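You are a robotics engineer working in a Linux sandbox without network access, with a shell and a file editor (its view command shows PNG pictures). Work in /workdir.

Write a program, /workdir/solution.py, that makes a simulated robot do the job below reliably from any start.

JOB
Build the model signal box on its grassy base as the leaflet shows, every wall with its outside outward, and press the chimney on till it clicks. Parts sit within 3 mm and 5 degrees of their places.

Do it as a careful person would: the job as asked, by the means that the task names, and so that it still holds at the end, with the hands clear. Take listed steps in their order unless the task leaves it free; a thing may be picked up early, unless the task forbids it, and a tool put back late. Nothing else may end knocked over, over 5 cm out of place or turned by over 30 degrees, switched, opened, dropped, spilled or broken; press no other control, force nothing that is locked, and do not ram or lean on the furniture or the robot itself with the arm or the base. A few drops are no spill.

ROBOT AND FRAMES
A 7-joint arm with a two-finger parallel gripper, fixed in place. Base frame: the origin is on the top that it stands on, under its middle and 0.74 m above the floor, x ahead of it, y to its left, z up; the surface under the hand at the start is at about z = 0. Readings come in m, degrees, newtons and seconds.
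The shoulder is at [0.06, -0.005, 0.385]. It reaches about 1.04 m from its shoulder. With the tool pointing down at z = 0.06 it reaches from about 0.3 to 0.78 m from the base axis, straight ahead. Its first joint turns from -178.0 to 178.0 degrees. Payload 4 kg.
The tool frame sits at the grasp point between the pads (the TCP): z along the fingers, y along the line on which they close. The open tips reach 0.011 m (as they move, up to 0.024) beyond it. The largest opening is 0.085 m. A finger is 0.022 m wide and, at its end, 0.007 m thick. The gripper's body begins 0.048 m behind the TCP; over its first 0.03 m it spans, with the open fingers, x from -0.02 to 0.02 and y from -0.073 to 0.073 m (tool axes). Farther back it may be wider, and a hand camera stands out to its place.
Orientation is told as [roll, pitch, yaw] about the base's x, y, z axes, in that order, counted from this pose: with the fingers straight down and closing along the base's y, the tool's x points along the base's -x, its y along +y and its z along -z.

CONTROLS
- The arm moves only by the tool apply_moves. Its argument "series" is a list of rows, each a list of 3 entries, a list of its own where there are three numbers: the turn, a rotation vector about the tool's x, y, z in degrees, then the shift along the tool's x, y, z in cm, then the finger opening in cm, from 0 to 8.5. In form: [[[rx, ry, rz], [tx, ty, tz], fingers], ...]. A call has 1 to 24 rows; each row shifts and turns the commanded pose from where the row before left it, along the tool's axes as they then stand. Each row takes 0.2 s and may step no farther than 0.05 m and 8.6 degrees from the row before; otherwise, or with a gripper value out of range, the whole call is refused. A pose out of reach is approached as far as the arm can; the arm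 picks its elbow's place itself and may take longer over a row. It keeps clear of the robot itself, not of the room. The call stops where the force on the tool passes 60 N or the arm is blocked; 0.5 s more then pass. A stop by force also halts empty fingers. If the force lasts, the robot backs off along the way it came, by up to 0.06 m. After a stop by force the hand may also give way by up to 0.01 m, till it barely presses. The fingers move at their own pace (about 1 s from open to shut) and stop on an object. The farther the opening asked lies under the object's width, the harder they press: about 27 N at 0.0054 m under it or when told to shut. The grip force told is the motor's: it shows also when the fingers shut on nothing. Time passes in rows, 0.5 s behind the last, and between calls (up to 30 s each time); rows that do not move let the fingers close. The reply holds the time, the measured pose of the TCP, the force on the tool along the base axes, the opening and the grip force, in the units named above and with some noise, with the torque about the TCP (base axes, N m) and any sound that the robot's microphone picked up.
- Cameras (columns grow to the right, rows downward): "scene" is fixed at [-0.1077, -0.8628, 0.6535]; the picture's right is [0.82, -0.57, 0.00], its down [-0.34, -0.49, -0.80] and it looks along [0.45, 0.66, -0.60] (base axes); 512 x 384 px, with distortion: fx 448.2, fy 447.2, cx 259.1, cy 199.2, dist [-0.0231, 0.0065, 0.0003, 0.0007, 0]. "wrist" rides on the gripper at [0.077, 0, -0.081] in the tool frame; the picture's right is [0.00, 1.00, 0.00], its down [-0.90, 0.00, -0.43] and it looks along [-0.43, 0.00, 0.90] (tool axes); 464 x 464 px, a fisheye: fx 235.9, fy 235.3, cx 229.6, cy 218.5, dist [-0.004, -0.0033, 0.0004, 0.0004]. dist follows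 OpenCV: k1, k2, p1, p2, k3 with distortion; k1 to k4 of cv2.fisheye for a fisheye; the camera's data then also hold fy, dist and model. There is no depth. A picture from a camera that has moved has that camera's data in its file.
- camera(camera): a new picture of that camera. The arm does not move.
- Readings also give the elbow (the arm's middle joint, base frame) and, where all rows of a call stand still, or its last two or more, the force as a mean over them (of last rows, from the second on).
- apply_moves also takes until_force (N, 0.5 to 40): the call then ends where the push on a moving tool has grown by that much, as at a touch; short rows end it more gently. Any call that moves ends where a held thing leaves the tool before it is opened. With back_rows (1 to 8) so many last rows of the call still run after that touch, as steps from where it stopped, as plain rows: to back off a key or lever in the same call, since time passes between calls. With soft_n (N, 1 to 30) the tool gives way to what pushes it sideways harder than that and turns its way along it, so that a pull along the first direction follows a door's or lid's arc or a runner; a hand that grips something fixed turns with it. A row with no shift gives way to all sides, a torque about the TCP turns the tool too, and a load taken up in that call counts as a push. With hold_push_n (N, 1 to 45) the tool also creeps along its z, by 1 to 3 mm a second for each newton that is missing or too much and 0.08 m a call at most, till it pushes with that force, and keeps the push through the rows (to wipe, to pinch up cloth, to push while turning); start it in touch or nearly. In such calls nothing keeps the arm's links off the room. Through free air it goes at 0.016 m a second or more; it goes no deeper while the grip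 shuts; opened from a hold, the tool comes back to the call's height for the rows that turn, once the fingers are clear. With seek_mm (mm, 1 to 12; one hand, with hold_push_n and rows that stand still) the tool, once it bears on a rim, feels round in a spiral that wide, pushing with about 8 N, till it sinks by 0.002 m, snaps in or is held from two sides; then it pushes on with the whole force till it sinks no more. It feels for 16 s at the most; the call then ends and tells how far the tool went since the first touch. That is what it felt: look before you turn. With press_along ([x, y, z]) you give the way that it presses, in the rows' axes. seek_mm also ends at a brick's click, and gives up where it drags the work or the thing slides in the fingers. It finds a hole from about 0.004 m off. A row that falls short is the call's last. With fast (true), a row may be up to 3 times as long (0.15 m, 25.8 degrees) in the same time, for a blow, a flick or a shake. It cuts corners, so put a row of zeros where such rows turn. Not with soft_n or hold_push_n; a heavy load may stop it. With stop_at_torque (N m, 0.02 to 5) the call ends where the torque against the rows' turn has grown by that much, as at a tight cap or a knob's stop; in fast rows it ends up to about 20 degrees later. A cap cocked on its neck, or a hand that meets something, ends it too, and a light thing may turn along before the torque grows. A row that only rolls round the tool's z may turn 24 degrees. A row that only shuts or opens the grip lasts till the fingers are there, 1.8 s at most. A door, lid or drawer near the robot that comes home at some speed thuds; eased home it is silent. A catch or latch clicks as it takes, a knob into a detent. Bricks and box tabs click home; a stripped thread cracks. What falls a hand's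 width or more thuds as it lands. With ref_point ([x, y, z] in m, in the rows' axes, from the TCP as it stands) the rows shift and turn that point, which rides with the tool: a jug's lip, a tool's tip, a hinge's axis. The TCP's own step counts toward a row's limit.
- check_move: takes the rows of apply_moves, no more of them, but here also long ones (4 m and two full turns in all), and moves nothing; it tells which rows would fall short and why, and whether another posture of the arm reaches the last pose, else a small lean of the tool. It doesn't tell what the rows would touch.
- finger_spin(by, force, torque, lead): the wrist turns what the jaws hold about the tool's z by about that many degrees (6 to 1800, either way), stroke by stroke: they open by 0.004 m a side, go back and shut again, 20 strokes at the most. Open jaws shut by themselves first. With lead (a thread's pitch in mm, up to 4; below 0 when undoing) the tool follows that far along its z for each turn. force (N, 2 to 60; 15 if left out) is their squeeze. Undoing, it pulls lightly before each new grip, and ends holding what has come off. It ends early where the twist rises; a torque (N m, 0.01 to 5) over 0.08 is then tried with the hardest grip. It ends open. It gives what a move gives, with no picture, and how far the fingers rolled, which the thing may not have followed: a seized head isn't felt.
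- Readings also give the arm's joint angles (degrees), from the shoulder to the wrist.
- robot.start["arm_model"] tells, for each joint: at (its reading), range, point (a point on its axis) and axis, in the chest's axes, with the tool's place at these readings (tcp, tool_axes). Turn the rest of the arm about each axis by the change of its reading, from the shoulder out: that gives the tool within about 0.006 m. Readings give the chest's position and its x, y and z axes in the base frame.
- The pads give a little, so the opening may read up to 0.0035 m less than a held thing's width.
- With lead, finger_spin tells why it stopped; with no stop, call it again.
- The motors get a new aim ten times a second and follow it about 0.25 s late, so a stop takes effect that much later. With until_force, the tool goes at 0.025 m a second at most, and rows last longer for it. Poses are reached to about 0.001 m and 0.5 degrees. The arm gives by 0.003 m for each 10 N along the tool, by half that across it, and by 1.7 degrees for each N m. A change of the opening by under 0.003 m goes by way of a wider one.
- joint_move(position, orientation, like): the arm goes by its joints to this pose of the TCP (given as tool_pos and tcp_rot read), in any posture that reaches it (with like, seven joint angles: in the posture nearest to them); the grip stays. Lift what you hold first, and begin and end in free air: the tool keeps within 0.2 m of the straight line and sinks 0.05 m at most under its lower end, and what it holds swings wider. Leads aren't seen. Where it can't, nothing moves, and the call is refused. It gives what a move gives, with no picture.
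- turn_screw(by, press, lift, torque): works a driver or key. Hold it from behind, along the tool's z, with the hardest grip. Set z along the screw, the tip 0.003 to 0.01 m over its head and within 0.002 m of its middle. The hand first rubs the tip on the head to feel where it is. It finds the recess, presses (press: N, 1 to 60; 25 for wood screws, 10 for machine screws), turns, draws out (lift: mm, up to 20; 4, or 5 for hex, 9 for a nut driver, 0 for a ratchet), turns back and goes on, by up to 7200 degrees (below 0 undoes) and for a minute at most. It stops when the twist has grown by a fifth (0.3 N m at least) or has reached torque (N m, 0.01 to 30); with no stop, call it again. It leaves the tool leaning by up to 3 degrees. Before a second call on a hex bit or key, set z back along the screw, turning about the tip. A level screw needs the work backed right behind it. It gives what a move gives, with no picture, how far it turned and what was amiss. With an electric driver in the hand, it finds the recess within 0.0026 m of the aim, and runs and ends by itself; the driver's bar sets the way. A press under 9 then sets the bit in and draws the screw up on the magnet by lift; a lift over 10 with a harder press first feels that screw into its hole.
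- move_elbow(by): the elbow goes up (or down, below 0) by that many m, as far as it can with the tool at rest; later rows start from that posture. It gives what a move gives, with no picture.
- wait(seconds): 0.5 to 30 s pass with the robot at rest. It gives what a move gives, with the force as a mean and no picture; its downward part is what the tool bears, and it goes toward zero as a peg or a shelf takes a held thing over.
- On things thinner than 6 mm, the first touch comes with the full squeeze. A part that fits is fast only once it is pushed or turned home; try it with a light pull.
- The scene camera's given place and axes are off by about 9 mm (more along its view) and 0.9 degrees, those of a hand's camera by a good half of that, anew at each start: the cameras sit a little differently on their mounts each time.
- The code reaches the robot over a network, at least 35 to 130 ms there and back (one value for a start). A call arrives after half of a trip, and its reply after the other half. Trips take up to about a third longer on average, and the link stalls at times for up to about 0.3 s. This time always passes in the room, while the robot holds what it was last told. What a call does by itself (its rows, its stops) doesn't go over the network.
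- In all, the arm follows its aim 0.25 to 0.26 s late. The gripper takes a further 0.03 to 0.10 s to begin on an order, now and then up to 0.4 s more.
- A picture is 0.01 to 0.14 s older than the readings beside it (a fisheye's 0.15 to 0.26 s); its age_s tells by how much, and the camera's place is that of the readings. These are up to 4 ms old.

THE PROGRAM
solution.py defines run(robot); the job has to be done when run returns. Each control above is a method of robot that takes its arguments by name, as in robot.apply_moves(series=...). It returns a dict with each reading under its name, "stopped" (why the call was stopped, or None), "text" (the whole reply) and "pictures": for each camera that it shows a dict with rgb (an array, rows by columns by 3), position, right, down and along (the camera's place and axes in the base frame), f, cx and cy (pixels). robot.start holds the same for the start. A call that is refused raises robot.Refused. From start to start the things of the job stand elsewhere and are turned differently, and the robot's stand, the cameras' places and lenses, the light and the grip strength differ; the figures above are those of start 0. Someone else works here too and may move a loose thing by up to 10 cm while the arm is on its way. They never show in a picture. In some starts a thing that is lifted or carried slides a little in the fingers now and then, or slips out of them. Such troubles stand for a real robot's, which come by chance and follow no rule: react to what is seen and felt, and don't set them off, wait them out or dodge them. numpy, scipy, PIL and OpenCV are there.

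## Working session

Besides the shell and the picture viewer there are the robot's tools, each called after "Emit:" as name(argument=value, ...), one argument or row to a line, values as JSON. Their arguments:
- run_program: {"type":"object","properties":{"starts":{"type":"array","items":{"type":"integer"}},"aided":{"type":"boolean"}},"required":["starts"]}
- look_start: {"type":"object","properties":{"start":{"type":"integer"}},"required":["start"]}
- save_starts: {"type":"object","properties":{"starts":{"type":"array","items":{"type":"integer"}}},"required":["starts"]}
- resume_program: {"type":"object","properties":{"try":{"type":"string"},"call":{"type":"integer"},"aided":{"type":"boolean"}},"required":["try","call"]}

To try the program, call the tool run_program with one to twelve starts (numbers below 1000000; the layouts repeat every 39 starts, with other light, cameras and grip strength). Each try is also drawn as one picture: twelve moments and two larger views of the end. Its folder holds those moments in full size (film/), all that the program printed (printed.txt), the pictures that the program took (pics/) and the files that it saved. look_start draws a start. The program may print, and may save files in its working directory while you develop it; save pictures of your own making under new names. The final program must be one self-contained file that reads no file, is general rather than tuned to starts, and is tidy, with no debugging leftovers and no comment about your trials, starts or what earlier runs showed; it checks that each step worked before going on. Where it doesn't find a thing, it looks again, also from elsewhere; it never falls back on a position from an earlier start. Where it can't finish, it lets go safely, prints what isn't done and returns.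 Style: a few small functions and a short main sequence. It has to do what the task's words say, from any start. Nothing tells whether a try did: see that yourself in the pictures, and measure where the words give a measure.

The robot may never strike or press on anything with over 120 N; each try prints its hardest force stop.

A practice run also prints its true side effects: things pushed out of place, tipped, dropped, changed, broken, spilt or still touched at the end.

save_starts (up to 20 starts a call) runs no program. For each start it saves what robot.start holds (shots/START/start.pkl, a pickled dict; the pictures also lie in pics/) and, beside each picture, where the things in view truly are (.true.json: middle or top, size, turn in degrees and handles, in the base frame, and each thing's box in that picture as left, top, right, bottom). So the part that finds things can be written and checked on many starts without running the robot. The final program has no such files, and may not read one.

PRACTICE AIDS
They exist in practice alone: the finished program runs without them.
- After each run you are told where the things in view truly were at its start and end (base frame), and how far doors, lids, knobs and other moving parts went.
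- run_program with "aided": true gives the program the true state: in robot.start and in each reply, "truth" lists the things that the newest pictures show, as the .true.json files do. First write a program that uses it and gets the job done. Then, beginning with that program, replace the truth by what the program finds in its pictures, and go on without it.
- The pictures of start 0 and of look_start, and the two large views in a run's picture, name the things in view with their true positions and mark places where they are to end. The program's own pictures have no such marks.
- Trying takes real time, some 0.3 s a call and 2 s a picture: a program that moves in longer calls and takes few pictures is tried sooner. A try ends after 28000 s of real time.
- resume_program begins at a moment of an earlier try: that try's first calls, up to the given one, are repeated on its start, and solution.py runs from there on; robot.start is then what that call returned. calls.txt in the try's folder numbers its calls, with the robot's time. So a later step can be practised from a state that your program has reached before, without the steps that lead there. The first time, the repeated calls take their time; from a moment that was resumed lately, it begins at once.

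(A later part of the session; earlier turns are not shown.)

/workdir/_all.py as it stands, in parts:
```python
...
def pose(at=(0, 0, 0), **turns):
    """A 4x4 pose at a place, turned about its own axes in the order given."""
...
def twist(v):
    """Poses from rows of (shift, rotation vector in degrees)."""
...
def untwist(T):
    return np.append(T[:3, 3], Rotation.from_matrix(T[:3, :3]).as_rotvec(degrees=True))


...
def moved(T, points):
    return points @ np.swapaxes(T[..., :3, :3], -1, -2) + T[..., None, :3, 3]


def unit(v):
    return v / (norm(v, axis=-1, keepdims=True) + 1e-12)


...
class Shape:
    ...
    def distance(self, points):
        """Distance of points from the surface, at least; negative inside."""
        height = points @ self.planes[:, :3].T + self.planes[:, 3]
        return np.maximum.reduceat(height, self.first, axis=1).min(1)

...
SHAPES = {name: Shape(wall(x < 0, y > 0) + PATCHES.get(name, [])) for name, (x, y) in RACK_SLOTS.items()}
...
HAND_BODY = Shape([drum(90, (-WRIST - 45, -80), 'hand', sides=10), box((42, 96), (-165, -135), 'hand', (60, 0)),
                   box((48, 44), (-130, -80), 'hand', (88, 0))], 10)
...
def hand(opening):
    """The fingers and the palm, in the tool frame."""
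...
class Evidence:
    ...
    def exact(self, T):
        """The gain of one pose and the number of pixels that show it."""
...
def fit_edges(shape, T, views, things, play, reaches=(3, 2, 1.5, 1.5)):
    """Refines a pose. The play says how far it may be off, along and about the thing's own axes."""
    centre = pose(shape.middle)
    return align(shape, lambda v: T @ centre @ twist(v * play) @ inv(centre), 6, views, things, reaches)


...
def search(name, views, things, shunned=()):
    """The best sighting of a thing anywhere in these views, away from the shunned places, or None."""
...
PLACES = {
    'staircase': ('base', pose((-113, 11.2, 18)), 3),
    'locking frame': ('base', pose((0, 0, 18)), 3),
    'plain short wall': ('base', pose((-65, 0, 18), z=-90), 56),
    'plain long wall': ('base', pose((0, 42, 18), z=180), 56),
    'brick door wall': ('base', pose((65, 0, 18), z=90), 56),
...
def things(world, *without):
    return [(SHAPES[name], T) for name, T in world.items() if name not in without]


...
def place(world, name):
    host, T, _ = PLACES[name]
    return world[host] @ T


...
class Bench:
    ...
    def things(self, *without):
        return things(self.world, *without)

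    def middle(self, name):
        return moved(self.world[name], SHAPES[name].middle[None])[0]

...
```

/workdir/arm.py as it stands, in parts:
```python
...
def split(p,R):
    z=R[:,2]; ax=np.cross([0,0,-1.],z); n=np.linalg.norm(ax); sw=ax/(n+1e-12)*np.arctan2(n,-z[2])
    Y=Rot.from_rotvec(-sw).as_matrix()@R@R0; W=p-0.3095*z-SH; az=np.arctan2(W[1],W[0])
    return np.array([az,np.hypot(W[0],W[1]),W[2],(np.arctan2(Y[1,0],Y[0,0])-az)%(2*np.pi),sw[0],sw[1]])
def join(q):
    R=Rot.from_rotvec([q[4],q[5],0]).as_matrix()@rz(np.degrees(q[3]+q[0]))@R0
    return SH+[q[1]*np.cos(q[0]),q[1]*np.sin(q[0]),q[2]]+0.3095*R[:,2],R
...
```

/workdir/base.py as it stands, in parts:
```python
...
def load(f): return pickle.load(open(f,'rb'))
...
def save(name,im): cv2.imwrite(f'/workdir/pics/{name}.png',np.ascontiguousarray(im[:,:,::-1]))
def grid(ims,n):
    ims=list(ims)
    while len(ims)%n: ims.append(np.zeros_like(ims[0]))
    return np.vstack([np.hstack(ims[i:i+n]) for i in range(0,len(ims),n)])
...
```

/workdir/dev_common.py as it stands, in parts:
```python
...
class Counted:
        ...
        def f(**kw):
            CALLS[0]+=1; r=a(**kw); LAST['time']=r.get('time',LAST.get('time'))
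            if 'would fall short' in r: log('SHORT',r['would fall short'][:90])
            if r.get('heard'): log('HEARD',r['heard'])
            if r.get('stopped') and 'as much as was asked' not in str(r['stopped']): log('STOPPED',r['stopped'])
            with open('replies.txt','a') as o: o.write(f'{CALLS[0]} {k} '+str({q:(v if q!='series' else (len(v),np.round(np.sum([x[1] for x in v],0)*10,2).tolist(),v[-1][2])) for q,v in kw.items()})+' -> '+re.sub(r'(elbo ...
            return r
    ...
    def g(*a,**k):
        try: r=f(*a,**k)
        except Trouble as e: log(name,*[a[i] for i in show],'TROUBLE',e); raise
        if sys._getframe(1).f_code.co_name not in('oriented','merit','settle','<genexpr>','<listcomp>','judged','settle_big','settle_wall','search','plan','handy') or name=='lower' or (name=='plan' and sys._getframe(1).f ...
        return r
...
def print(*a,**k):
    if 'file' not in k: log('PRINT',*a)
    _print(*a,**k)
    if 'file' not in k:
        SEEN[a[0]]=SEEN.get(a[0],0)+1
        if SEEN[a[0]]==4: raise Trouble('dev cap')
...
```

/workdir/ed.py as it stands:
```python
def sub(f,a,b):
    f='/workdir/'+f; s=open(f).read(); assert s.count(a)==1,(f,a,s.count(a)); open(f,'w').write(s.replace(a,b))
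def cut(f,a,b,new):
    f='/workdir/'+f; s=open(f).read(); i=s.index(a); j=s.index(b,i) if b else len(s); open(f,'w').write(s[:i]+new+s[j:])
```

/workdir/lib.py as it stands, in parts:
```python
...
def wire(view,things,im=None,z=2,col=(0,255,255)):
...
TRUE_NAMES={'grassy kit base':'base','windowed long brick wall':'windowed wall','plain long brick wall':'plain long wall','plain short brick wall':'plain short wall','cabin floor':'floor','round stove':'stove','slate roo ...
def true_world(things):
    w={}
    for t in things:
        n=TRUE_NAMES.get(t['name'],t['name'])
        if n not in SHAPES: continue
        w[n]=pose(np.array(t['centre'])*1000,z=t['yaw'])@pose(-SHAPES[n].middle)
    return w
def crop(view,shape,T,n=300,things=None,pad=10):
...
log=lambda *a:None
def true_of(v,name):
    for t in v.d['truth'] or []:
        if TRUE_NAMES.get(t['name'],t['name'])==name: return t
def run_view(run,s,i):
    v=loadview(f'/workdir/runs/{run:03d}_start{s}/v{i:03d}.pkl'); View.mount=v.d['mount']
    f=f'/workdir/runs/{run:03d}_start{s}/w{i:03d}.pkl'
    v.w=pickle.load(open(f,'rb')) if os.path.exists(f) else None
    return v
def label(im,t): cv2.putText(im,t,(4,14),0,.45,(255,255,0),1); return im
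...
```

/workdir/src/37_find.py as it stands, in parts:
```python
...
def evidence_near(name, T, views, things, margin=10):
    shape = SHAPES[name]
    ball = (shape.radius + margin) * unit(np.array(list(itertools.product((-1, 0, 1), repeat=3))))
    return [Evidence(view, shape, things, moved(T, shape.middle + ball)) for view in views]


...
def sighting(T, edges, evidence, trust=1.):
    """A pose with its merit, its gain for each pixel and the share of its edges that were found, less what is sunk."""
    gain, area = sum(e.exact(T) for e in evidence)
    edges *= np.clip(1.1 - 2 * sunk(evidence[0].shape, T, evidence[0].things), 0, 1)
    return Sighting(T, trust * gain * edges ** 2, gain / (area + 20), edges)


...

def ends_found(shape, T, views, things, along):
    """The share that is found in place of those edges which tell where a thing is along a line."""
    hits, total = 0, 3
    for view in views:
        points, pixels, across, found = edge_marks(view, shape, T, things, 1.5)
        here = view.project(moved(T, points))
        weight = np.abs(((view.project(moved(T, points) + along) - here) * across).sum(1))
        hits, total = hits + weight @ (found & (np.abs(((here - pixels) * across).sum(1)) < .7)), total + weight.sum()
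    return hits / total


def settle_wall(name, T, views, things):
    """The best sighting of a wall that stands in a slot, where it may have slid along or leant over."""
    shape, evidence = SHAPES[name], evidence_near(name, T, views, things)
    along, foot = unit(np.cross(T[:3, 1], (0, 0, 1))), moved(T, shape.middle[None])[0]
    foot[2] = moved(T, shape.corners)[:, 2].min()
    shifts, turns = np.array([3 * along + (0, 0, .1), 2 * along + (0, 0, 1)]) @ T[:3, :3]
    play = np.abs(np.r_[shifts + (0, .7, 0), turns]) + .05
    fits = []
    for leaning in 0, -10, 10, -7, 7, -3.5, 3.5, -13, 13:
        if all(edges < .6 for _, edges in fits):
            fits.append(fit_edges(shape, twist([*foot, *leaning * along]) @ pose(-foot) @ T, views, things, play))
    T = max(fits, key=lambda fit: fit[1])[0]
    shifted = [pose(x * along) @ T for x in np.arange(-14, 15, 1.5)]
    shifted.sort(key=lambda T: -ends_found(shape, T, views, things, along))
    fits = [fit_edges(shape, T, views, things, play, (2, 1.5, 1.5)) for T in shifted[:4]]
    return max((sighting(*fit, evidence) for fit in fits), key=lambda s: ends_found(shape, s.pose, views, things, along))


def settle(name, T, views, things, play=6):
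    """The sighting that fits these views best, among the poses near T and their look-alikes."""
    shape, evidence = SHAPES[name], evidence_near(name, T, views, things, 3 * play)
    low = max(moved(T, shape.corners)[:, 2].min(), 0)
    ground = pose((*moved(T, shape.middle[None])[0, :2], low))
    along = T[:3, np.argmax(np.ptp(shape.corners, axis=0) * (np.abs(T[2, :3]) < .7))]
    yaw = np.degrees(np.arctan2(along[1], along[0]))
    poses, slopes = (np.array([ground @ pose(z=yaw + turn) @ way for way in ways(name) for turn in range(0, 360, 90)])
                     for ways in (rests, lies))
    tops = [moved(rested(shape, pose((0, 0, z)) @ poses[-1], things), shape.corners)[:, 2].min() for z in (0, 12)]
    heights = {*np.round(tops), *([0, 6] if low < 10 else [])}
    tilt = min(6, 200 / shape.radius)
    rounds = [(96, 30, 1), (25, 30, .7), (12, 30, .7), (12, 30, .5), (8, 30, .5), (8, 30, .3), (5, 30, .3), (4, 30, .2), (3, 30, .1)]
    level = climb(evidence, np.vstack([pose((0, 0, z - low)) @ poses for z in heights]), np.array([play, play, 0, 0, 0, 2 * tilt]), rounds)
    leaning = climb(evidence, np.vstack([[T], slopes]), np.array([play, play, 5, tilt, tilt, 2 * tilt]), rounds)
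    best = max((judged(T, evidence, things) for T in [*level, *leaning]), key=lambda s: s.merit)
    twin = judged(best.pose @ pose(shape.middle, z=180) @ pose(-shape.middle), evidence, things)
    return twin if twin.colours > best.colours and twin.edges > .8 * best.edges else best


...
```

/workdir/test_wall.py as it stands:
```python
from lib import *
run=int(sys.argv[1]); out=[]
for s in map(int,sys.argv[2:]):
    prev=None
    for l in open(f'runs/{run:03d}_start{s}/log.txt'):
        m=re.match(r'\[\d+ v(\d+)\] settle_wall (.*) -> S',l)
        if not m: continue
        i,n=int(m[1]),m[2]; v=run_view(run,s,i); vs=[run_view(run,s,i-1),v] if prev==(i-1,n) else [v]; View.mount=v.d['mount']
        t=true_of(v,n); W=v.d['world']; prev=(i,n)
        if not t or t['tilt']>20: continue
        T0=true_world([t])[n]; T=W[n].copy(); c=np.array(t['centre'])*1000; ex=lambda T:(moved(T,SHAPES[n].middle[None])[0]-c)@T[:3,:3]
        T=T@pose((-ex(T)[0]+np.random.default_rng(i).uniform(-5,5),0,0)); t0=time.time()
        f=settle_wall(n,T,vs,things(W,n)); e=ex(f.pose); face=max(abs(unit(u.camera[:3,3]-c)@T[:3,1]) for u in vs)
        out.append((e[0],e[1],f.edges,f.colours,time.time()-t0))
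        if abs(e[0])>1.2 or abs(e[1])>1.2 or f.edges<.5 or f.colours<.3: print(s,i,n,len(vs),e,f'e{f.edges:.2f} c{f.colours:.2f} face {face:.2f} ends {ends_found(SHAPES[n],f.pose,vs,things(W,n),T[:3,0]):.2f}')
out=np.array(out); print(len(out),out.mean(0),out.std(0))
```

```bash
cd /workdir && cp -r src src_old7 && python - <<'E'
from ed import *
cut('src/37_find.py','def ends_found','def settle(name','''def settle_wall(name, T, views, things):
    """The best sighting of a wall that stands in a slot, where it may have slid along or leant over."""
    shape, evidence = SHAPES[name], evidence_near(name, T, views, things, 20)
    along, foot = unit(np.cross(T[:3, 1], (0, 0, 1))), moved(T, shape.middle[None])[0]
    foot[2] = moved(T, shape.corners)[:, 2].min()
    shifts, turns = np.array([2 * along + (0, 0, .1), 2 * along + (0, 0, 1)]) @ T[:3, :3]
    play = np.abs(np.r_[shifts + (0, .7, 0), turns]) + .05
    found = []
    for leaning in 0, -10, 10, -7, 7, -3.5, 3.5, -13, 13:
        fit = twist([*foot, *leaning * along]) @ pose(-foot) @ T
        for step in 2.5, 1:
            fit = max((pose(step * x * along) @ fit for x in range(-7, 8)), key=lambda T: sum(e.exact(T)[0] for e in evidence))
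            fit, edges = fit_edges(shape, fit, views, things, play, (step + .5, 2, 1.5))
        found.append(sighting(fit, edges, evidence))
        if edges > .62:
            break
    return max(found, key=lambda s: s.merit)


''')
s=open('test_wall.py').read().replace(" ends {ends_found(SHAPES[n],f.pose,vs,things(W,n),T[:3,0]):.2f}","")
s=s.replace("abs(e[0])>1.2 or abs(e[1])>1.2 or f.edges<.5 or f.colours<.3","abs(e[0])>1 or abs(e[1])>1 or f.edges<.5 or f.colours<.5")
open('test_wall.py','w').write(s)
E
time (python test_wall.py 24 1 3 8 10 17 20 > o1 & python test_wall.py 24 21 24 31 34 35 36 > o2; wait); cat o1 o2
```

```text
3 69 long glazed wall 1 [-0.31  0.38  0.09] e0.48 c0.90 face 0.84
8 31 windowed wall 2 [-0.36 -0.07 -0.22] e0.43 c3.07 face 0.54
10 26 brick door wall 1 [ 3.45 -3.48  0.16] e0.64 c2.54 face 0.64
10 49 windowed wall 1 [-0.38 -1.15  0.12] e0.69 c3.21 face 0.61
17 40 windowed wall 1 [-1.74 -2.6   0.39] e0.68 c2.32 face 0.71
17 49 windowed wall 1 [-2.84 -2.27  0.16] e0.65 c2.40 face 0.58
20 37 windowed wall 1 [-0.24 -1.39 -0.13] e0.67 c2.33 face 0.82
116 [-0.1  -0.12  0.71  2.6   1.08] [0.54 0.56 0.07 0.73 1.32]
24 51 windowed wall 2 [-0.12 -0.31 -1.26] e0.47 c1.87 face 0.74
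24 59 windowed wall 1 [-0.24  2.62 -2.25] e0.40 c3.02 face 0.58
24 60 windowed wall 2 [ 0.39  1.46 -3.12] e0.36 c2.89 face 0.47
24 80 windowed wall 2 [-2.46 -2.15  0.29] e0.68 c1.94 face 0.40
24 90 windowed wall 1 [-1.19 -0.98  0.12] e0.52 c2.85 face 0.56
24 129 short glazed wall 1 [-1.27  0.    0.06] e0.79 c2.50 face 0.64
35 63 plain short wall 1 [-3.57 -3.98  0.33] e0.64 c2.60 face 0.54
35 64 plain short wall 2 [ 0.39  0.3  -1.  ] e0.43 c3.10 face 0.45
35 72 plain short wall 1 [28.25 -3.44  0.28] e0.16 c-1.72 face 0.57
35 80 plain short wall 1 [ 0.51 -1.5  -0.06] e0.74 c3.43 face 0.52
35 90 plain short wall 1 [-1.58 -0.06 -0.01] e0.61 c3.07 face 0.01
35 93 plain long wall 1 [-1.07 -0.16 -0.01] e0.66 c3.62 face 0.57
35 94 plain long wall 2 [-1.01 -0.22  0.02] e0.46 c3.38 face 0.50
35 98 plain long wall 1 [ 0.52 -1.28 -0.01] e0.75 c3.31 face 0.43
35 99 plain long wall 2 [ 1.15 -0.06 -0.5 ] e0.57 c2.91 face 0.34
35 103 plain long wall 1 [ 0.55 -2.04 -0.03] e0.80 c3.30 face 0.43
35 104 plain long wall 2 [ 0.72 -1.71 -0.62] e0.66 c3.16 face 0.42
35 114 plain long wall 1 [ 0.97 -1.48 -0.04] e0.81 c3.33 face 0.42
35 115 plain long wall 2 [ 1.07 -1.36 -0.3 ] e0.61 c2.95 face 0.41
35 118 brick door wall 1 [ 0.5  -1.68 -0.09] e0.63 c3.48 face 0.53
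35 119 brick door wall 2 [ 0.57 -1.55 -0.32] e0.48 c2.99 face 0.44
35 122 windowed wall 1 [-1.07 -1.5  -0.1 ] e0.68 c3.01 face 0.55
35 123 windowed wall 2 [-0.92 -1.31 -0.51] e0.54 c2.96 face 0.53
35 127 windowed wall 1 [ 1.52 -3.11  0.06] e0.66 c2.20 face 0.81
36 48 windowed wall 1 [-2.28 -2.34 -0.21] e0.70 c2.60 face 0.65
36 49 windowed wall 2 [-1.58 -2.23 -0.86] e0.70 c2.10 face 0.57
36 57 windowed wall 1 [-1.18 -5.99 -0.62] e0.70 c1.17 face 0.56
36 66 windowed wall 1 [ 0.15 -5.99 -0.59] e0.66 c1.15 face 0.58
36 75 windowed wall 1 [ 0.34 -5.66 -0.77] e0.72 c1.24 face 0.59
121 [ 0.08 -0.37  0.69  2.58  1.46] [2.66 1.25 0.1  0.82 1.6 ]
real	2m59.318s
user	4m56.560s
sys	0m7.654s
```

```bash
cd /workdir && cat > show_wall.py <<'E'
from lib import *
ims=[]
for a in sys.argv[2:]:
    s,i=map(int,a.split(':')); run=int(sys.argv[1])
    l=[l for l in open(f'runs/{run:03d}_start{s}/log.txt') if f' v{i}] settle_wall' in l][0]; n=re.search(r'settle_wall (.*) -> S',l)[1]
    v=run_view(run,s,i); W=v.d['world']; t=true_of(v,n); f=settle_wall(n,W[n],[v],things(W,n)); c=np.array(t['centre'])*1000
    print(a,n,'true',c.round(1),t['yaw'],t['tilt'],'prior',moved(W[n],SHAPES[n].middle[None])[0],'fit',moved(f.pose,SHAPES[n].middle[None])[0],'lean',np.degrees(f.pose[2,1]).round(1),f'e{f.edges:.2f} c{f.colours:.2f}')
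    Tt=W[n].copy(); Tt=pose(c-moved(Tt,SHAPES[n].middle[None])[0])@Tt
    ims+=[label(crop(v,SHAPES[n],f.pose,400,pad=20),a+' fit'),label(crop(v,SHAPES[n],f.pose,400,[(SHAPES[n],Tt)],pad=20),'true')]
save('a',grid(ims,4))
E
python show_wall.py 24 10:26 17:40 36:57 35:63; for s in 1 3 8 10 17 20 21 24 31 34 35 36; do echo $s $(grep calibrate runs/024_start$s/log.txt | head -3); done
```

```text
10:26 brick door wall true [363.   0.  34.] -90.0 0 prior [363.04   0.04  34.  ] fit [359.44  -3.42  33.89] lean 4.0 e0.65 c2.44
17:40 windowed wall true [311. 436.  34.] -90.0 0 prior [310.47 421.63  34.01] fit [308.41 437.68  34.03] lean 8.1 e0.66 c2.32
36:57 windowed wall true [298. 276.  34.] -85.0 0 prior [292.99 267.29  32.75] fit [292.03 276.4   32.73] lean 6.2 e0.68 c1.16
35:63 plain short wall true [311.  50.  34.] -90.0 0 prior [311.51  48.8   34.  ] fit [306.91  53.41  33.63] lean 9.3 e0.66 c2.61
1 [30 v9] calibrate -> ([301.87 38.07 0. 0. 0. -87.89], 0.75)
3 [30 v9] calibrate -> ([ 343.44 -159.99 0. 0. 0. -86.8 ], 0.77)
8 [30 v9] calibrate -> ([ 330.3 -113.22 0. -0. -0. -95.95], 0.69)
10 [30 v9] calibrate -> ([ 320.2 -244.28 0. -0. -0. -95.11], 0.79)
17 [30 v9] calibrate -> ([294.82 44.36 0. -0. -0. -90.05], 0.77)
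20 [30 v9] calibrate -> ([ 293.19 -102.19 0. 0. 0. -79.09], 0.70)
21 [30 v9] calibrate -> ([275.02 -89.48 0. 0. 0. 92.11], 0.74)
24 [31 v9] calibrate -> ([331.63 -83.14 0. 0. 0. 84.63], 0.67)
31 [30 v9] calibrate -> ([330.21 102.05 0. 0. 0. 19.09], 0.78)
34 [30 v9] calibrate -> ([ 293.88 -215.75 0. -0. -0. -91.67], 0.71)
35 [30 v9] calibrate -> ([ 294.29 -207.5 0. -0. -0. -90.24], 0.54)
36 [31 v9] calibrate -> ([ 294.76 -105.83 0. 0. 0. -89.98], 0.73)
```

View /workdir/pics/a.png

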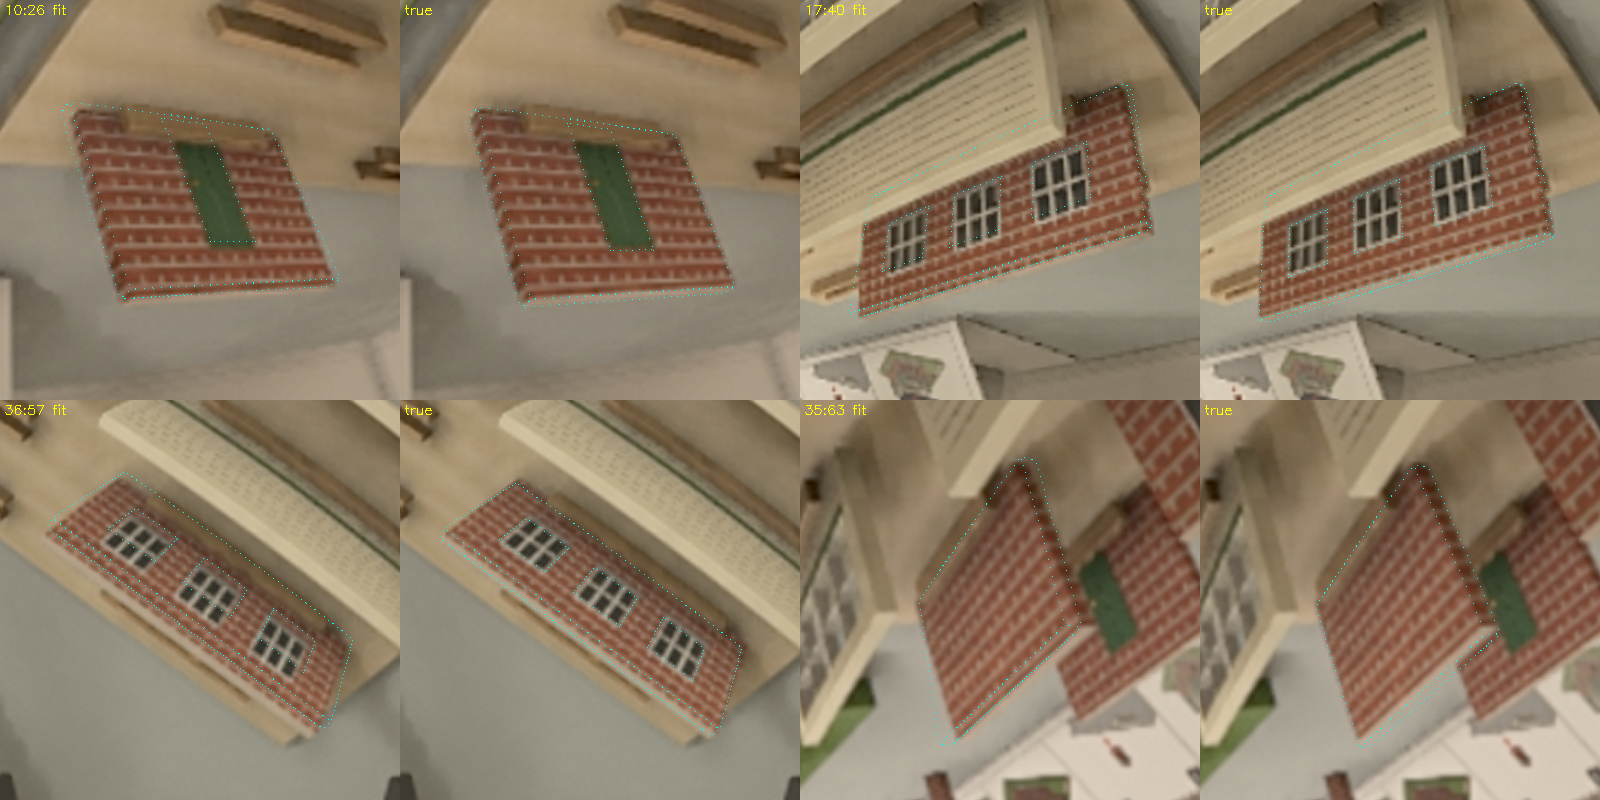

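```bash
cd /workdir && python - <<'E'
from ed import *
cut('src/37_find.py','def settle_wall','def settle(name','''def settle_wall(name, T, views, things):
    """The best sighting of a wall that stands in a slot, where it may have slid along or leant over.
    Its colours lead the way, since courses of bricks look like its edges."""
    shape, evidence = SHAPES[name], evidence_near(name, T, views, things, 20)
    along, foot = unit(np.cross(T[:3, 1], (0, 0, 1))), moved(T, shape.middle[None])[0]
    foot[2] = moved(T, shape.corners)[:, 2].min()
    shifts, turns = np.array([2 * along + (0, 0, .1), along + (0, 0, 1)]) @ T[:3, :3]
    play = np.abs(np.r_[shifts + (0, .7, 0), turns]) + .05
    motions = [np.r_[along, 0, 0, 0], np.r_[0, 0, 0, along], np.r_[T[:3, 1] / 3, 0, 0, 0]]
    found = []
    for count in 1, 2, 3:
        fit = T
        for step, motion in itertools.product((2.5, 1, .5), motions[:count]):
            fit = max(pose(foot) @ twist(np.outer(range(-6, 7), step * motion)) @ pose(-foot) @ fit,
                      key=lambda T: sum(e.exact(T)[0] for e in evidence))
        found.append(sighting(*fit_edges(shape, fit, views, things, play, (2.5, 2, 1.5, 1.5)), evidence))
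    return max(found, key=lambda s: s.merit * abs(s.colours) / (s.edges + .01))


''')
E
time (python test_wall.py 24 1 3 8 10 17 20 > o1 & python test_wall.py 24 21 24 31 34 36 > o2; wait); cat o1 o2
```

```text
3 69 long glazed wall 1 [-2.25  2.14 -0.11] e0.43 c0.92 face 0.84
8 31 windowed wall 2 [-0.34 -0.07 -0.15] e0.42 c3.06 face 0.54
10 49 windowed wall 1 [-0.37 -1.11  0.17] e0.67 c3.22 face 0.61
10 50 windowed wall 2 [-0.03 -0.45  0.17] e0.43 c3.22 face 0.61
17 40 windowed wall 1 [-0.4  -1.03 -0.04] e0.51 c2.83 face 0.71
20 37 windowed wall 1 [-0.22 -1.62  0.01] e0.68 c2.31 face 0.82
20 47 windowed wall 1 [ 0.06 -1.1   0.06] e0.62 c2.64 face 0.56
116 [-0.12 -0.09  0.71  2.61  3.15] [0.37 0.43 0.09 0.73 1.21]
24 50 windowed wall 1 [-0.23  1.79 -1.86] e0.47 c2.78 face 0.65
24 51 windowed wall 2 [-0.15  1.44 -2.11] e0.30 c2.67 face 0.74
24 59 windowed wall 1 [-0.26  2.33 -2.04] e0.42 c3.02 face 0.58
24 60 windowed wall 2 [-0.35  1.58 -3.28] e0.38 c2.86 face 0.47
24 68 windowed wall 1 [ 0.64  2.02 -4.21] e0.34 c1.44 face 0.50
24 79 windowed wall 1 [-1.08 -0.78 -0.03] e0.56 c2.82 face 0.45
24 129 short glazed wall 1 [-1.56  0.01  0.03] e0.76 c2.52 face 0.64
36 58 windowed wall 2 [-0.63 -1.17 -1.31] e0.73 c2.88 face 0.58
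36 66 windowed wall 1 [-0.31 -1.06 -1.63] e0.74 c3.00 face 0.58
102 [-0.18 -0.    0.7   2.63  3.31] [0.36 0.61 0.11 0.68 1.28]
real	6m7.287s
user	11m33.523s
sys	0m8.250s
```

```bash
cd /workdir && python - <<'E'
from ed import *
sub('src/37_find.py','key=lambda s: s.merit * abs(s.colours) / (s.edges + .01))','key=lambda s: s.colours + 3 * s.edges)')
E
grep -n "windowed" runs/024_start3/log.txt | cut -c1-220 | head -30; sed -n '/===== 5 /,/===== 6 /p' runs/024_start3/log.txt | cut -c1-200 | tail -22
```

```text
80:[197 v29] ===== 5 build_in windowed wall time 338.10 cpu 91
81:[201 v30] settle_wall windowed wall -> S(c1.21 e0.70 [309.43 223.92   6.     0.02  -0.03 -89.99])
82:[201 v30] oriented windowed wall -> [309.43 223.92   6.     0.02  -0.03 -89.99]
83:[201 v30] plan windowed wall 0 -> Move(grasp [ -0.     0.    52.42   0.   180.     0.  ] w5.0 o17.0 r17.0 lean 0/0 goal [ 301.62 -162.55   18.      0.      0.    -86.85])
84:[205 v31] settle_wall windowed wall -> S(c1.46 e0.57 [309.22 223.72   5.79  -0.66   0.64 -90.33])
85:[209 v31] pick windowed wall -> None
95:[251 v32] put windowed wall True -> None
96:[252 v33] fit_edges windowed wall -> ([ 301.39 -162.79   18.      0.01   -0.01  -87.95], 0.35)
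97:[252 v33] seated windowed wall -> False
98:[261 v35] settle_wall windowed wall -> S(c-0.22 e0.34 [ 301.97 -153.33   18.01    3.74   -3.56  -86.9 ])
99:[261 v35] fit_edges windowed wall -> ([ 301.46 -162.81   17.98    0.21   -0.19  -86.72], 0.31)
[197 v29] ===== 5 build_in windowed wall time 338.10 cpu 91
[201 v30] settle_wall windowed wall -> S(c1.21 e0.70 [309.43 223.92   6.     0.02  -0.03 -89.99])
[201 v30] oriented windowed wall -> [309.43 223.92   6.     0.02  -0.03 -89.99]
[201 v30] plan windowed wall 0 -> Move(grasp [ -0.     0.    52.42   0.   180.     0.  ] w5.0 o17.0 r17.0 lean 0/0 goal [ 301.62 -162.55   18.      0.      0.    -86.85])
[205 v31] settle_wall windowed wall -> S(c1.46 e0.57 [309.22 223.72   5.79  -0.66   0.64 -90.33])
[209 v31] pick windowed wall -> None
[213 v32] slide base -> ([ 343.45 -160.48    0.      0.      0.    -86.97], 0.65)
[217 v32] lower -> 60.38
[219 v32] lower -> 60.58
[221 v32] lower -> 60.58
[226 v32] lower -> 60.48
[234 v32] lower -> 60.08
[241 v32] lower -> 56.58
[248 v32] lower -> 15.78
[249 v32] press -> None
[251 v32] put windowed wall True -> None
[252 v33] fit_edges windowed wall -> ([ 301.39 -162.79   18.      0.01   -0.01  -87.95], 0.35)
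[252 v33] seated windowed wall -> False
[261 v35] settle_wall windowed wall -> S(c-0.22 e0.34 [ 301.97 -153.33   18.01    3.74   -3.56  -86.9 ])
[261 v35] fit_edges windowed wall -> ([ 301.46 -162.81   17.98    0.21   -0.19  -86.72], 0.31)
[261 v35] ===== 6 build_in floor time 427.00 cpu 97
```

```bash
cd /workdir && cat > test_snug.py <<'E'
from lib import *
out=[]
for a in sys.argv[1:]:
    run,s=map(int,a.split(':')); L=open(f'runs/{run:03d}_start{s}/log.txt').read().split('\n')
    for k,l in enumerate(L):
        m=re.match(r'\[\d+ v(\d+)\] fit_edges (.*) -> \(\[(.*?)\]',l)
        if not m: continue
        i,n=int(m[1]),m[2]; v=run_view(run,s,i); W=v.d['world']; t=true_of(v,n)
        if n not in W: continue
        first='seated' in L[k+1]
        vs=[v]
        th=things(W,n); T,e=fit_edges(SHAPES[n],W[n],vs,th,(1,1,.2,.5,.2,.7)); g=sighting(T,e,evidence_near(n,T,vs,th))
        err=norm(np.array(t['centre'])*1000-moved(W[n],SHAPES[n].middle[None])[0]) if t else 99
        out.append(dict(a=a,i=i,n=n,first=first,e=e,c=g.colours,err=err,tilt=t['tilt'] if t else 99))
pickle.dump(out,open(f'snug_{sys.argv[1]}.pkl','wb'))
E
(python test_snug.py 24:{1,3,8,10,17,20} 23:{0,17,2} 16:{6,7,14,18,19,25} & python test_snug.py 24:{21,24,31,34,35,36} 23:{20,24,31} 16:{26,27,29,31,33,37}; wait) 2>&1 | tail -5
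cat > snug_eval.py <<'E'
import pickle,glob,numpy as np
np.set_printoptions(suppress=True,linewidth=220,precision=2)
D=sum((pickle.load(open(f,'rb')) for f in glob.glob('snug_*.pkl')),[])
for n in dict.fromkeys(d['n'] for d in D):
    G=[d for d in D if d['n']==n and d['err']<2.6 and d['tilt']<4 and d['a']!='24:35']
    print(f'{n:18s}',len(G),'e',np.percentile([d['e'] for d in G],[0,10,50]),'c',np.percentile([d['c'] for d in G],[0,10,50]))
for d in D:
    if not(d['err']<2.6 and d['tilt']<4): print(d['a'],d['i'],d['n'],d['first'],f"e{d['e']:.2f} c{d['c']:.2f} err{d['err']:.1f} tilt{d['tilt']}")
E
python snug_eval.py
```

```text
staircase          30 e [0.38 0.44 0.64] c [0.68 0.78 2.01]
locking frame      28 e [0.49 0.52 0.63] c [1.62 1.9  2.59]
plain short wall   25 e [0.43 0.56 0.76] c [2.54 2.97 3.52]
plain long wall    27 e [0.6  0.65 0.8 ] c [2.87 3.17 3.49]
brick door wall    24 e [0.5  0.59 0.76] c [2.36 3.01 3.52]
windowed wall      20 e [0.47 0.54 0.71] c [2.64 3.14 3.57]
floor              22 e [0.55 0.57 0.66] c [1.63 3.29 3.39]
stove              20 e [0.47 0.51 0.62] c [1.67 1.78 2.01]
lever frame        22 e [0.27 0.41 0.59] c [1.13 1.62 2.53]
boarded door wall  18 e [0.49 0.61 0.73] c [3.39 3.43 3.69]
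long boarded wall  18 e [0.62 0.66 0.73] c [3.54 3.67 3.83]
short glazed wall  19 e [0.37 0.53 0.76] c [2.46 3.45 3.67]
long glazed wall   18 e [0.57 0.62 0.74] c [3.22 3.33 3.64]
roof               18 e [0.65 0.72 0.74] c [2.73 2.76 3.2 ]
chimney            18 e [0.36 0.47 0.53] c [1.89 2.08 2.49]
24:35 57 locking frame True e0.40 c1.66 err2.8 tilt0
24:35 59 locking frame False e0.39 c1.56 err2.8 tilt0
24:35 130 windowed wall True e0.62 c3.40 err2.7 tilt0
24:1 13 staircase True e0.42 c3.24 err5.0 tilt3
24:1 89 roof False e0.36 c2.83 err4.6 tilt4
24:3 33 windowed wall True e0.35 c1.32 err31.7 tilt35
24:3 35 windowed wall False e0.26 c-0.51 err31.7 tilt35
24:3 39 floor True e0.19 c1.82 err13.1 tilt4
24:3 41 floor False e0.22 c1.38 err13.1 tilt4
23:0 46 plain short wall True e0.60 c3.11 err0.6 tilt180
23:17 63 plain short wall True e0.66 c2.46 err0.7 tilt180
```

```bash
cd /workdir && ls runs/024_start1 | grep -v '^[vc][0-9]*.pkl'; ls runs/024_start1/film runs/024_start1/pics | head -40; cat runs/024_start1/printed.txt; sed -n '/===== 0 build_in/,/===== 1 /p' runs/024_start1/log.txt | cut -c1-200;  sed -n '/===== 13 /,$p' runs/024_start1/log.txt | cut -c1-200 | head -70
```

```text
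calls.txt
film
film.png
log.txt
pics
printed.txt
replies.txt
solution.py
runs/024_start1/film:
00_0s.png
01_45s.png
02_106s.png
03_149s.png
04_209s.png
05_296s.png
06_372s.png
07_517s.png
08_710s.png
09_879s.png
10_1028s.png
11_1197s.png

runs/024_start1/pics:
000_scene.json
000_scene.png
000_wrist.json
000_wrist.png
003_wrist.json
003_wrist.png
007_wrist.json
007_wrist.png
010_wrist.json
010_wrist.png
014_wrist.json
014_wrist.png
017_wrist.json
017_wrist.png
021_wrist.json
021_wrist.png
025_wrist.json
025_wrist.png
029_wrist.json
029_wrist.png
032_wrist.json
032_wrist.png
036_wrist.json
036_wrist.png
041_wrist.json
windowed wall: it is not where it was
windowed wall: it is not where it was
chimney: the roof is not as it was
roof: the floor is not as it was
[30 v9] ===== 0 build_in staircase time 44.60 cpu 89
[34 v10] settle staircase -> S(c2.99 e0.50 [ 141.61 -103.47    6.     -0.     -0.    -38.09])
[34 v10] plan staircase 0 -> Move(grasp [  19.86    0.     50.94 -176.07   -0.     37.42] w22 o29 r29 lean 24/24 goal [308.91 151.4   18.     0.     0.   -87.89])
[38 v11] judged -> S(c2.73 e0.52 [ 141.36 -103.71    6.     -0.     -0.    -38.94])
[42 v11] pick staircase -> None
[46 v12] slide base -> ([301.3   37.6    0.     0.     0.   -88.18], 0.75)
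[48 v12] lower -> 17.60
[51 v12] lower -> 20.60
[59 v12] lower -> 17.60
[60 v12] press -> None
[62 v12] put staircase True -> None
[63 v13] fit_edges staircase -> ([308.34 150.74  18.    -0.05   0.05 -88.37], 0.42)
[63 v13] seated staircase -> True
[63 v13] ===== 1 build_in locking frame time 125.60 cpu 92
[539 v79] ===== 13 build_in roof time 883.30 cpu 137
[543 v80] settle roof -> S(c3.57 e0.58 [  70.09 -233.41    0.      0.     -0.     89.38])
[543 v80] plan roof 0 -> Move(grasp [ -5.09   0.    54.74   0.   168.     0.  ] w14.5 o26.5 r26.5 lean 12/12 goal [303.14  37.04 123.97   0.05  -0.05 -87.82])
[547 v81] judged -> S(c3.64 e0.67 [  69.98 -233.29    0.      0.     -0.     89.51])
[551 v81] pick roof -> None
[555 v82] slide floor -> ([303.41  37.82  73.97   0.05  -0.05 -87.82], 0.52)
[569 v82] lower -> -0.07
[570 v82] press -> None
[572 v82] put roof True -> None
[573 v83] fit_edges roof -> ([304.53  37.87 123.95   0.15  -0.01 -87.91], 0.75)
[573 v83] seated roof -> True
[573 v83] ===== 14 build_in chimney time 938.60 cpu 140
[577 v84] settle chimney -> S(c2.15 e0.52 [ 412.89   -4.93    0.      0.     -0.   -171.62])
[577 v84] plan chimney 0 -> Move(grasp [ -3.67   0.    26.95   0.   180.     0.  ] w16 o28 r28 lean 0/0 goal [ 338.     -2.98  148.94    0.16    0.14 -177.91])
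[581 v85] judged -> S(c1.90 e0.50 [ 412.55   -4.88    0.     -0.      0.   -168.86])
[591 v85] pick chimney -> None
[594 v86] slide roof -> ([305.57  38.47 123.95   0.15  -0.01 -88.1 ], 0.28)
[597 v87] slide roof -> ([304.43  37.92 123.95   0.15  -0.   -86.54], 0.26)
[597 v87] slide base -> ([302.28  38.26   0.     0.     0.   -87.88], 0.75)
[597 v87] put chimney True TROUBLE the roof is not as it was
[597 v87] PRINT chimney: the roof is not as it was
[599 v87] redirected chimney -> Move(grasp [  -3.49    0.     27.     -0.   -179.7    -0.  ] w16 o28 r28 lean 0/0 goal [ 540. -240.    0.    0.    0.    0.])
[617 v87] lower -> -0.10
[619 v87] put chimney False -> None
[619 v87] recover -> None
[619 v87] ===== 13 build_in roof time 1005.80 cpu 141
[625 v89] settle roof -> S(c3.41 e0.71 [298.87  39.15 127.02  -2.51   2.63 -89.97])
[625 v89] fit_edges roof -> ([303.68  37.91 123.97   0.12   0.02 -87.41], 0.24)
[625 v89] plan roof 0 -> Move(grasp [ -2.56   0.    55.14 179.75   0.     9.42] w14.5 o26.5 r26.5 lean 7/6 goal [303.26  39.19 123.97   0.05  -0.05 -87.8 ])
[628 v90] judged -> S(c3.39 e0.71 [298.94  39.11 127.13  -2.67   2.7  -90.  ])
[632 v90] pick roof -> None
[635 v91] slide floor -> ([303.67  38.13  73.97   0.05  -0.05 -87.27], 0.27)
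[638 v92] slide floor -> ([303.69  38.31  73.97   0.05  -0.05 -87.2 ], 0.28)
[638 v92] slide base -> ([302.59  38.46   0.     0.     0.   -87.96], 0.54)
[638 v92] put roof True TROUBLE the floor is not as it was
[638 v92] PRINT roof: the floor is not as it was
[640 v92] redirected roof -> Move(grasp [ -2.71  -0.    55.9  179.77   0.     9.14] w14.5 o26.5 r26.5 lean 7/6 goal [ 260. -520.    0.    0.    0.    0.])
[653 v92] lower -> 0.00
[655 v92] put roof False -> None
[655 v92] recover -> None
[655 v92] ===== 12 build_in chimney time 1061.10 cpu 148
[655 v92] ===== 12 build_in floor time 1061.10 cpu 148
[661 v94] settle floor -> S(c1.68 e0.56 [302.32  37.78  74.33  -0.21  -0.19 -88.23])
[661 v94] fit_edges floor -> ([302.39  38.05  73.96   0.1   -0.06 -88.2 ], 0.55)
[661 v94] ===== 13 build_in roof time 1068.30 cpu 154
[664 v95] settle roof -> S(c3.53 e0.64 [ 260.59 -520.43    0.     -0.     -0.     -0.19])
[664 v95] plan roof 0 -> Move(grasp [ -5.09   0.    54.74   0.   168.     0.  ] w14.5 o26.5 r26.5 lean 12/12 goal [302.3   38.02 123.96   0.1   -0.06 -88.2 ])
[669 v96] judged -> S(c3.60 e0.71 [ 260.38 -520.22    0.     -0.     -0.     -0.26])
[674 v96] pick roof -> None
[678 v97] slide floor -> ([302.09  38.08  73.96   0.1   -0.06 -88.1 ], 0.43)
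[696 v97] lower -> -0.06
[697 v97] press -> None
[699 v97] put roof True -> None
[700 v98] fit_edges roof -> ([301.77  37.37 123.93   0.21  -0.04 -88.42], 0.73)
[700 v98] seated roof -> True
[700 v98] ===== 14 build_in chimney time 1135.10 cpu 156
[704 v99] settle chimney -> S(c2.67 e0.55 [ 539.76 -240.24    0.      0.      0.      1.42])
[704 v99] plan chimney 0 -> Move(grasp [ -0.     0.    29.85   0.   180.     0.  ] w16 o28 r28 lean 0/0 goal [ 334.85   -3.78  148.94    0.25    0.17 -178.42])
[708 v100] judged -> S(c2.74 e0.62 [ 540.02 -239.98    0.      0.     -0.     90.36])
[718 v100] pick chimney -> None
[721 v101] slide roof -> ([301.14  37.88 123.93   0.21  -0.04 -88.19], 0.69)
[732 v101] HEARD snap
[732 v101] lower -> 0.06
[733 v101] press -> None
[735 v101] put chimney True -> None
[736 v102] fit_edges chimney -> ([ 334.23   -3.8   148.94    0.26    0.22 -178.27], 0.47)
[736 v102] seated chimney -> True
[737 v102] ===== end time 1196.90 cpu 157
```

```bash
cd /workdir && cat > final_truth.py <<'E'
from lib import *
def final(run,s):
    last={}
    for f in sorted(glob.glob(f'runs/{run:03d}_start{s}/v*.pkl')):
        for t in load(f)['truth'] or []: last[TRUE_NAMES.get(t['name'],t['name'])]=t
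    B=true_world([last['base']])['base']; W={'base':B}; out=[]
    for n in PLACES:
        W[n]=place(W,n); c=moved(W[n],SHAPES[n].middle[None])[0]; t=last[n]; e=(np.array(t['centre'])*1000-c)@B[:3,:3]
        if norm(e)>2.2 or t['tilt']>2: out.append(f'{n} {e.round(1)} tilt {t["tilt"]}')
    print(run,s,'; '.join(out)[:400] or 'all in place')
if __name__=='__main__':
    for s in map(int,sys.argv[2:]): final(int(sys.argv[1]),s)
E
python final_truth.py 24 1 3 8 10 20 21 24 31; python final_truth.py 16 7 14 18 19 25 27 29 33 37
python - <<'E'
from lib import *
for i in (12,13,14,20): print(i,true_of(run_view(24,1,i),'staircase'))
v=run_view(24,1,13); W=v.d['world']; v2=run_view(24,1,85)
save('a',grid([crop(v,SHAPES['staircase'],W['staircase'],500,pad=20),cv2.resize(wire(run_view(24,1,16),[(SHAPES['staircase'],W['staircase'])]),(500,500)),cv2.resize(wire(v2,things(v2.d['world'],'room','stand')),(500,500))],3))
W=v2.d['world']; tool=W['chimney']@twist([-3.67,0,26.95,0,180,0])
for nm,P in (('body',HAND_BODY.points),('fing',hand(28).points)):
    d=SHAPES['roof'].distance(moved(inv(W['roof'])@tool,P)); print(nm,d.min(),P[d.argmin()])
print(untwist(tool),untwist(v2.tool))
E
sed -n '582,591p' runs/024_start1/replies.txt | cut -c1-330
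```

```text
24 1 staircase [ 4.6 -0.7  0.2] tilt 3
24 3 windowed wall [ -4.5 -49.7 -33.8] tilt 114; roof [ 0.5  2.1 -0.8] tilt 0
24 8 all in place
24 10 all in place
24 20 all in place
24 21 all in place
24 24 all in place
24 31 all in place
16 7 roof [ 0.2  2.3 -0.8] tilt 0; chimney [ 0.1  2.7 -0.2] tilt 0
16 14 all in place
16 18 all in place
16 19 all in place
16 25 all in place
16 27 all in place
16 29 all in place
16 33 all in place
16 37 all in place
12 {'name': 'brick staircase', 'centre': [0.309, 0.149, 0.125], 'size': [0.07, 0.022, 0.061], 'yaw': -88.0, 'tilt': 23, 'foot_top_z': [0.084, 0.167]}
13 {'name': 'brick staircase', 'centre': [0.309, 0.146, 0.05], 'size': [0.07, 0.022, 0.061], 'yaw': -89.0, 'tilt': 3, 'foot_top_z': [0.018, 0.082]}
14 {'name': 'brick staircase', 'centre': [0.309, 0.146, 0.05], 'size': [0.07, 0.022, 0.061], 'yaw': -89.0, 'tilt': 3, 'foot_top_z': [0.018, 0.082]}
20 {'name': 'brick staircase', 'centre': [0.309, 0.146, 0.05], 'size': [0.07, 0.022, 0.061], 'yaw': -89.0, 'tilt': 3, 'foot_top_z': [0.018, 0.082]}
body 2.410074835348265 [ -40.95  -12.48 -104.49]
fing 16.153777624380197 [-13.62  30.26 -89.9 ]
[416.52  -4.39  26.95 179.52  13.15  -0.  ] [ 416.     -4.2    71.9  -179.4   -13.17   -0.3 ]
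582 apply_moves {'series': (2, [0.17, -0.03, 12.96], 2.8)} -> time: 954.5 | tool_pos: [0.4166, -0.0044, 0.0595] | tcp_rot: [0.3, 0.0, -168.7] | ft_force: [0.3, 0.5, -0.2] | torque: [0.0, 0.0, 0.01] | gripper_width: 0.0275 | gripper_force: 0.0 | joint angles: [-0.9, 45.7, -0.3, 124.2, 3.0, 10.1, 8.9] |    
583 apply_moves {'series': (9, [-0.28, -0.37, 32.55], 2.8), 'until_force': 5} -> time: 957.0 | tool_pos: [0.4173, -0.0048, 0.0273] | tcp_rot: [0.2, -0.5, -168.8] | ft_force: [2.5, 0.1, 0.5] | torque: [0.03, 0.3, -0.04] | gripper_width: 0.0275 | gripper_force: 0.1 | joint angles: [-0.8, 51.0, 0.0, 123.1, 3.1, 6.3, 8.9] |    
584 apply_moves {'series': (2, [-1.0, -0.84, 0.36], 2.8)} -> time: 958.0 | tool_pos: [0.4168, -0.0039, 0.0275] | tcp_rot: [-0.2, -0.3, -168.8] | ft_force: [3.3, 0.3, 1.2] | torque: [-0.02, 0.36, -0.01] | gripper_width: 0.0275 | gripper_force: 0.0 | joint angles: [-1.4, 51.0, -0.5, 123.2, 3.2, 6.1, 9.1] |    
585 apply_moves {'series': (2, [-0.69, 0.14, 0.55], 2.8)} -> time: 959.1 | tool_pos: [0.4154, -0.0046, 0.0265] | tcp_rot: [-0.1, -0.2, -168.8] | ft_force: [1.4, 0.0, -1.0] | torque: [-0.03, 0.24, -0.04] | gripper_width: 0.0275 | gripper_force: 0.0 | joint angles: [-1.3, 51.1, -0.5, 123.6, 3.2, 5.5, 9.1] |    
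586 apply_moves {'series': (2, [0.58, -0.19, -0.31], 2.8)} -> time: 960.1 | tool_pos: [0.4155, -0.0047, 0.0266] | tcp_rot: [-0.1, -0.1, -168.8] | ft_force: [2.1, 0.7, 0.4] | torque: [-0.01, 0.2, 0.0] | gripper_width: 0.0275 | gripper_force: 0.1 | joint angles: [-1.3, 51.1, -0.4, 123.7, 3.2, 5.4, 9.0] |    
587 apply_moves {'series': (2, [0.45, -0.24, -0.2], 2.8)} -> time: 961.2 | tool_pos: [0.4158, -0.0036, 0.0266] | tcp_rot: [-0.1, 0.1, -168.8] | ft_force: [1.1, 0.2, -0.2] | torque: [0.01, 0.15, -0.02] | gripper_width: 0.0275 | gripper_force: 0.0 | joint angles: [-1.4, 51.1, -0.6, 123.7, 3.2, 5.2, 9.1] |    
588 apply_moves {'series': (2, [0.14, 0.38, -0.21], 2.8)} -> time: 962.2 | tool_pos: [0.4158, -0.0036, 0.0266] | tcp_rot: [-0.1, 0.1, -168.8] | ft_force: [1.2, -0.6, -0.5] | torque: [0.0, 0.13, -0.02] | gripper_width: 0.0275 | gripper_force: 0.1 | joint angles: [-1.3, 51.1, -0.5, 123.7, 3.2, 5.1, 9.0] |    
589 apply_moves {'series': (2, [0.12, 0.31, -0.17], 2.8)} -> time: 963.2 | tool_pos: [0.4158, -0.0036, 0.0266] | tcp_rot: [-0.1, 0.1, -168.8] | ft_force: [1.2, 0.7, 0.1] | torque: [0.01, 0.12, 0.0] | gripper_width: 0.0275 | gripper_force: 0.1 | joint angles: [-1.3, 51.1, -0.5, 123.7, 3.2, 5.1, 9.0] |    
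590 apply_moves {'series': (1, [0.0, 0.0, 0.0], 0.0)} -> time: 964.5 | tool_pos: [0.416, -0.0043, 0.027] | tcp_rot: [-0.3, 0.3, -168.8] | ft_force: [0.8, 0.2, 0.8] | mean force: [1.11, 0.11, 0.32] | torque: [-0.05, 0.13, -0.07] | gripper_width: 0.0149 | gripper_force: 26.5 | joint angles: [-1.7, 51.0, -0.8, 123.9, 3.3, 4.8, 9.2]
591 apply_moves {'series': (8, [0.21, -0.07, -40.0], 0.0), 'until_force': 12} -> time: 966.7 | tool_pos: [0.4151, -0.0048, 0.0674] | tcp_rot: [-0.3, 0.6, -168.8] | ft_force: [0.5, 0.7, -0.7] | torque: [0.0, 0.0, 0.03] | gripper_width: 0.0149 | gripper_force: 26.8 | joint angles: [-2.4, 44.4, -1.4, 124.9, 3.3, 10.2, 9.3] |    
```

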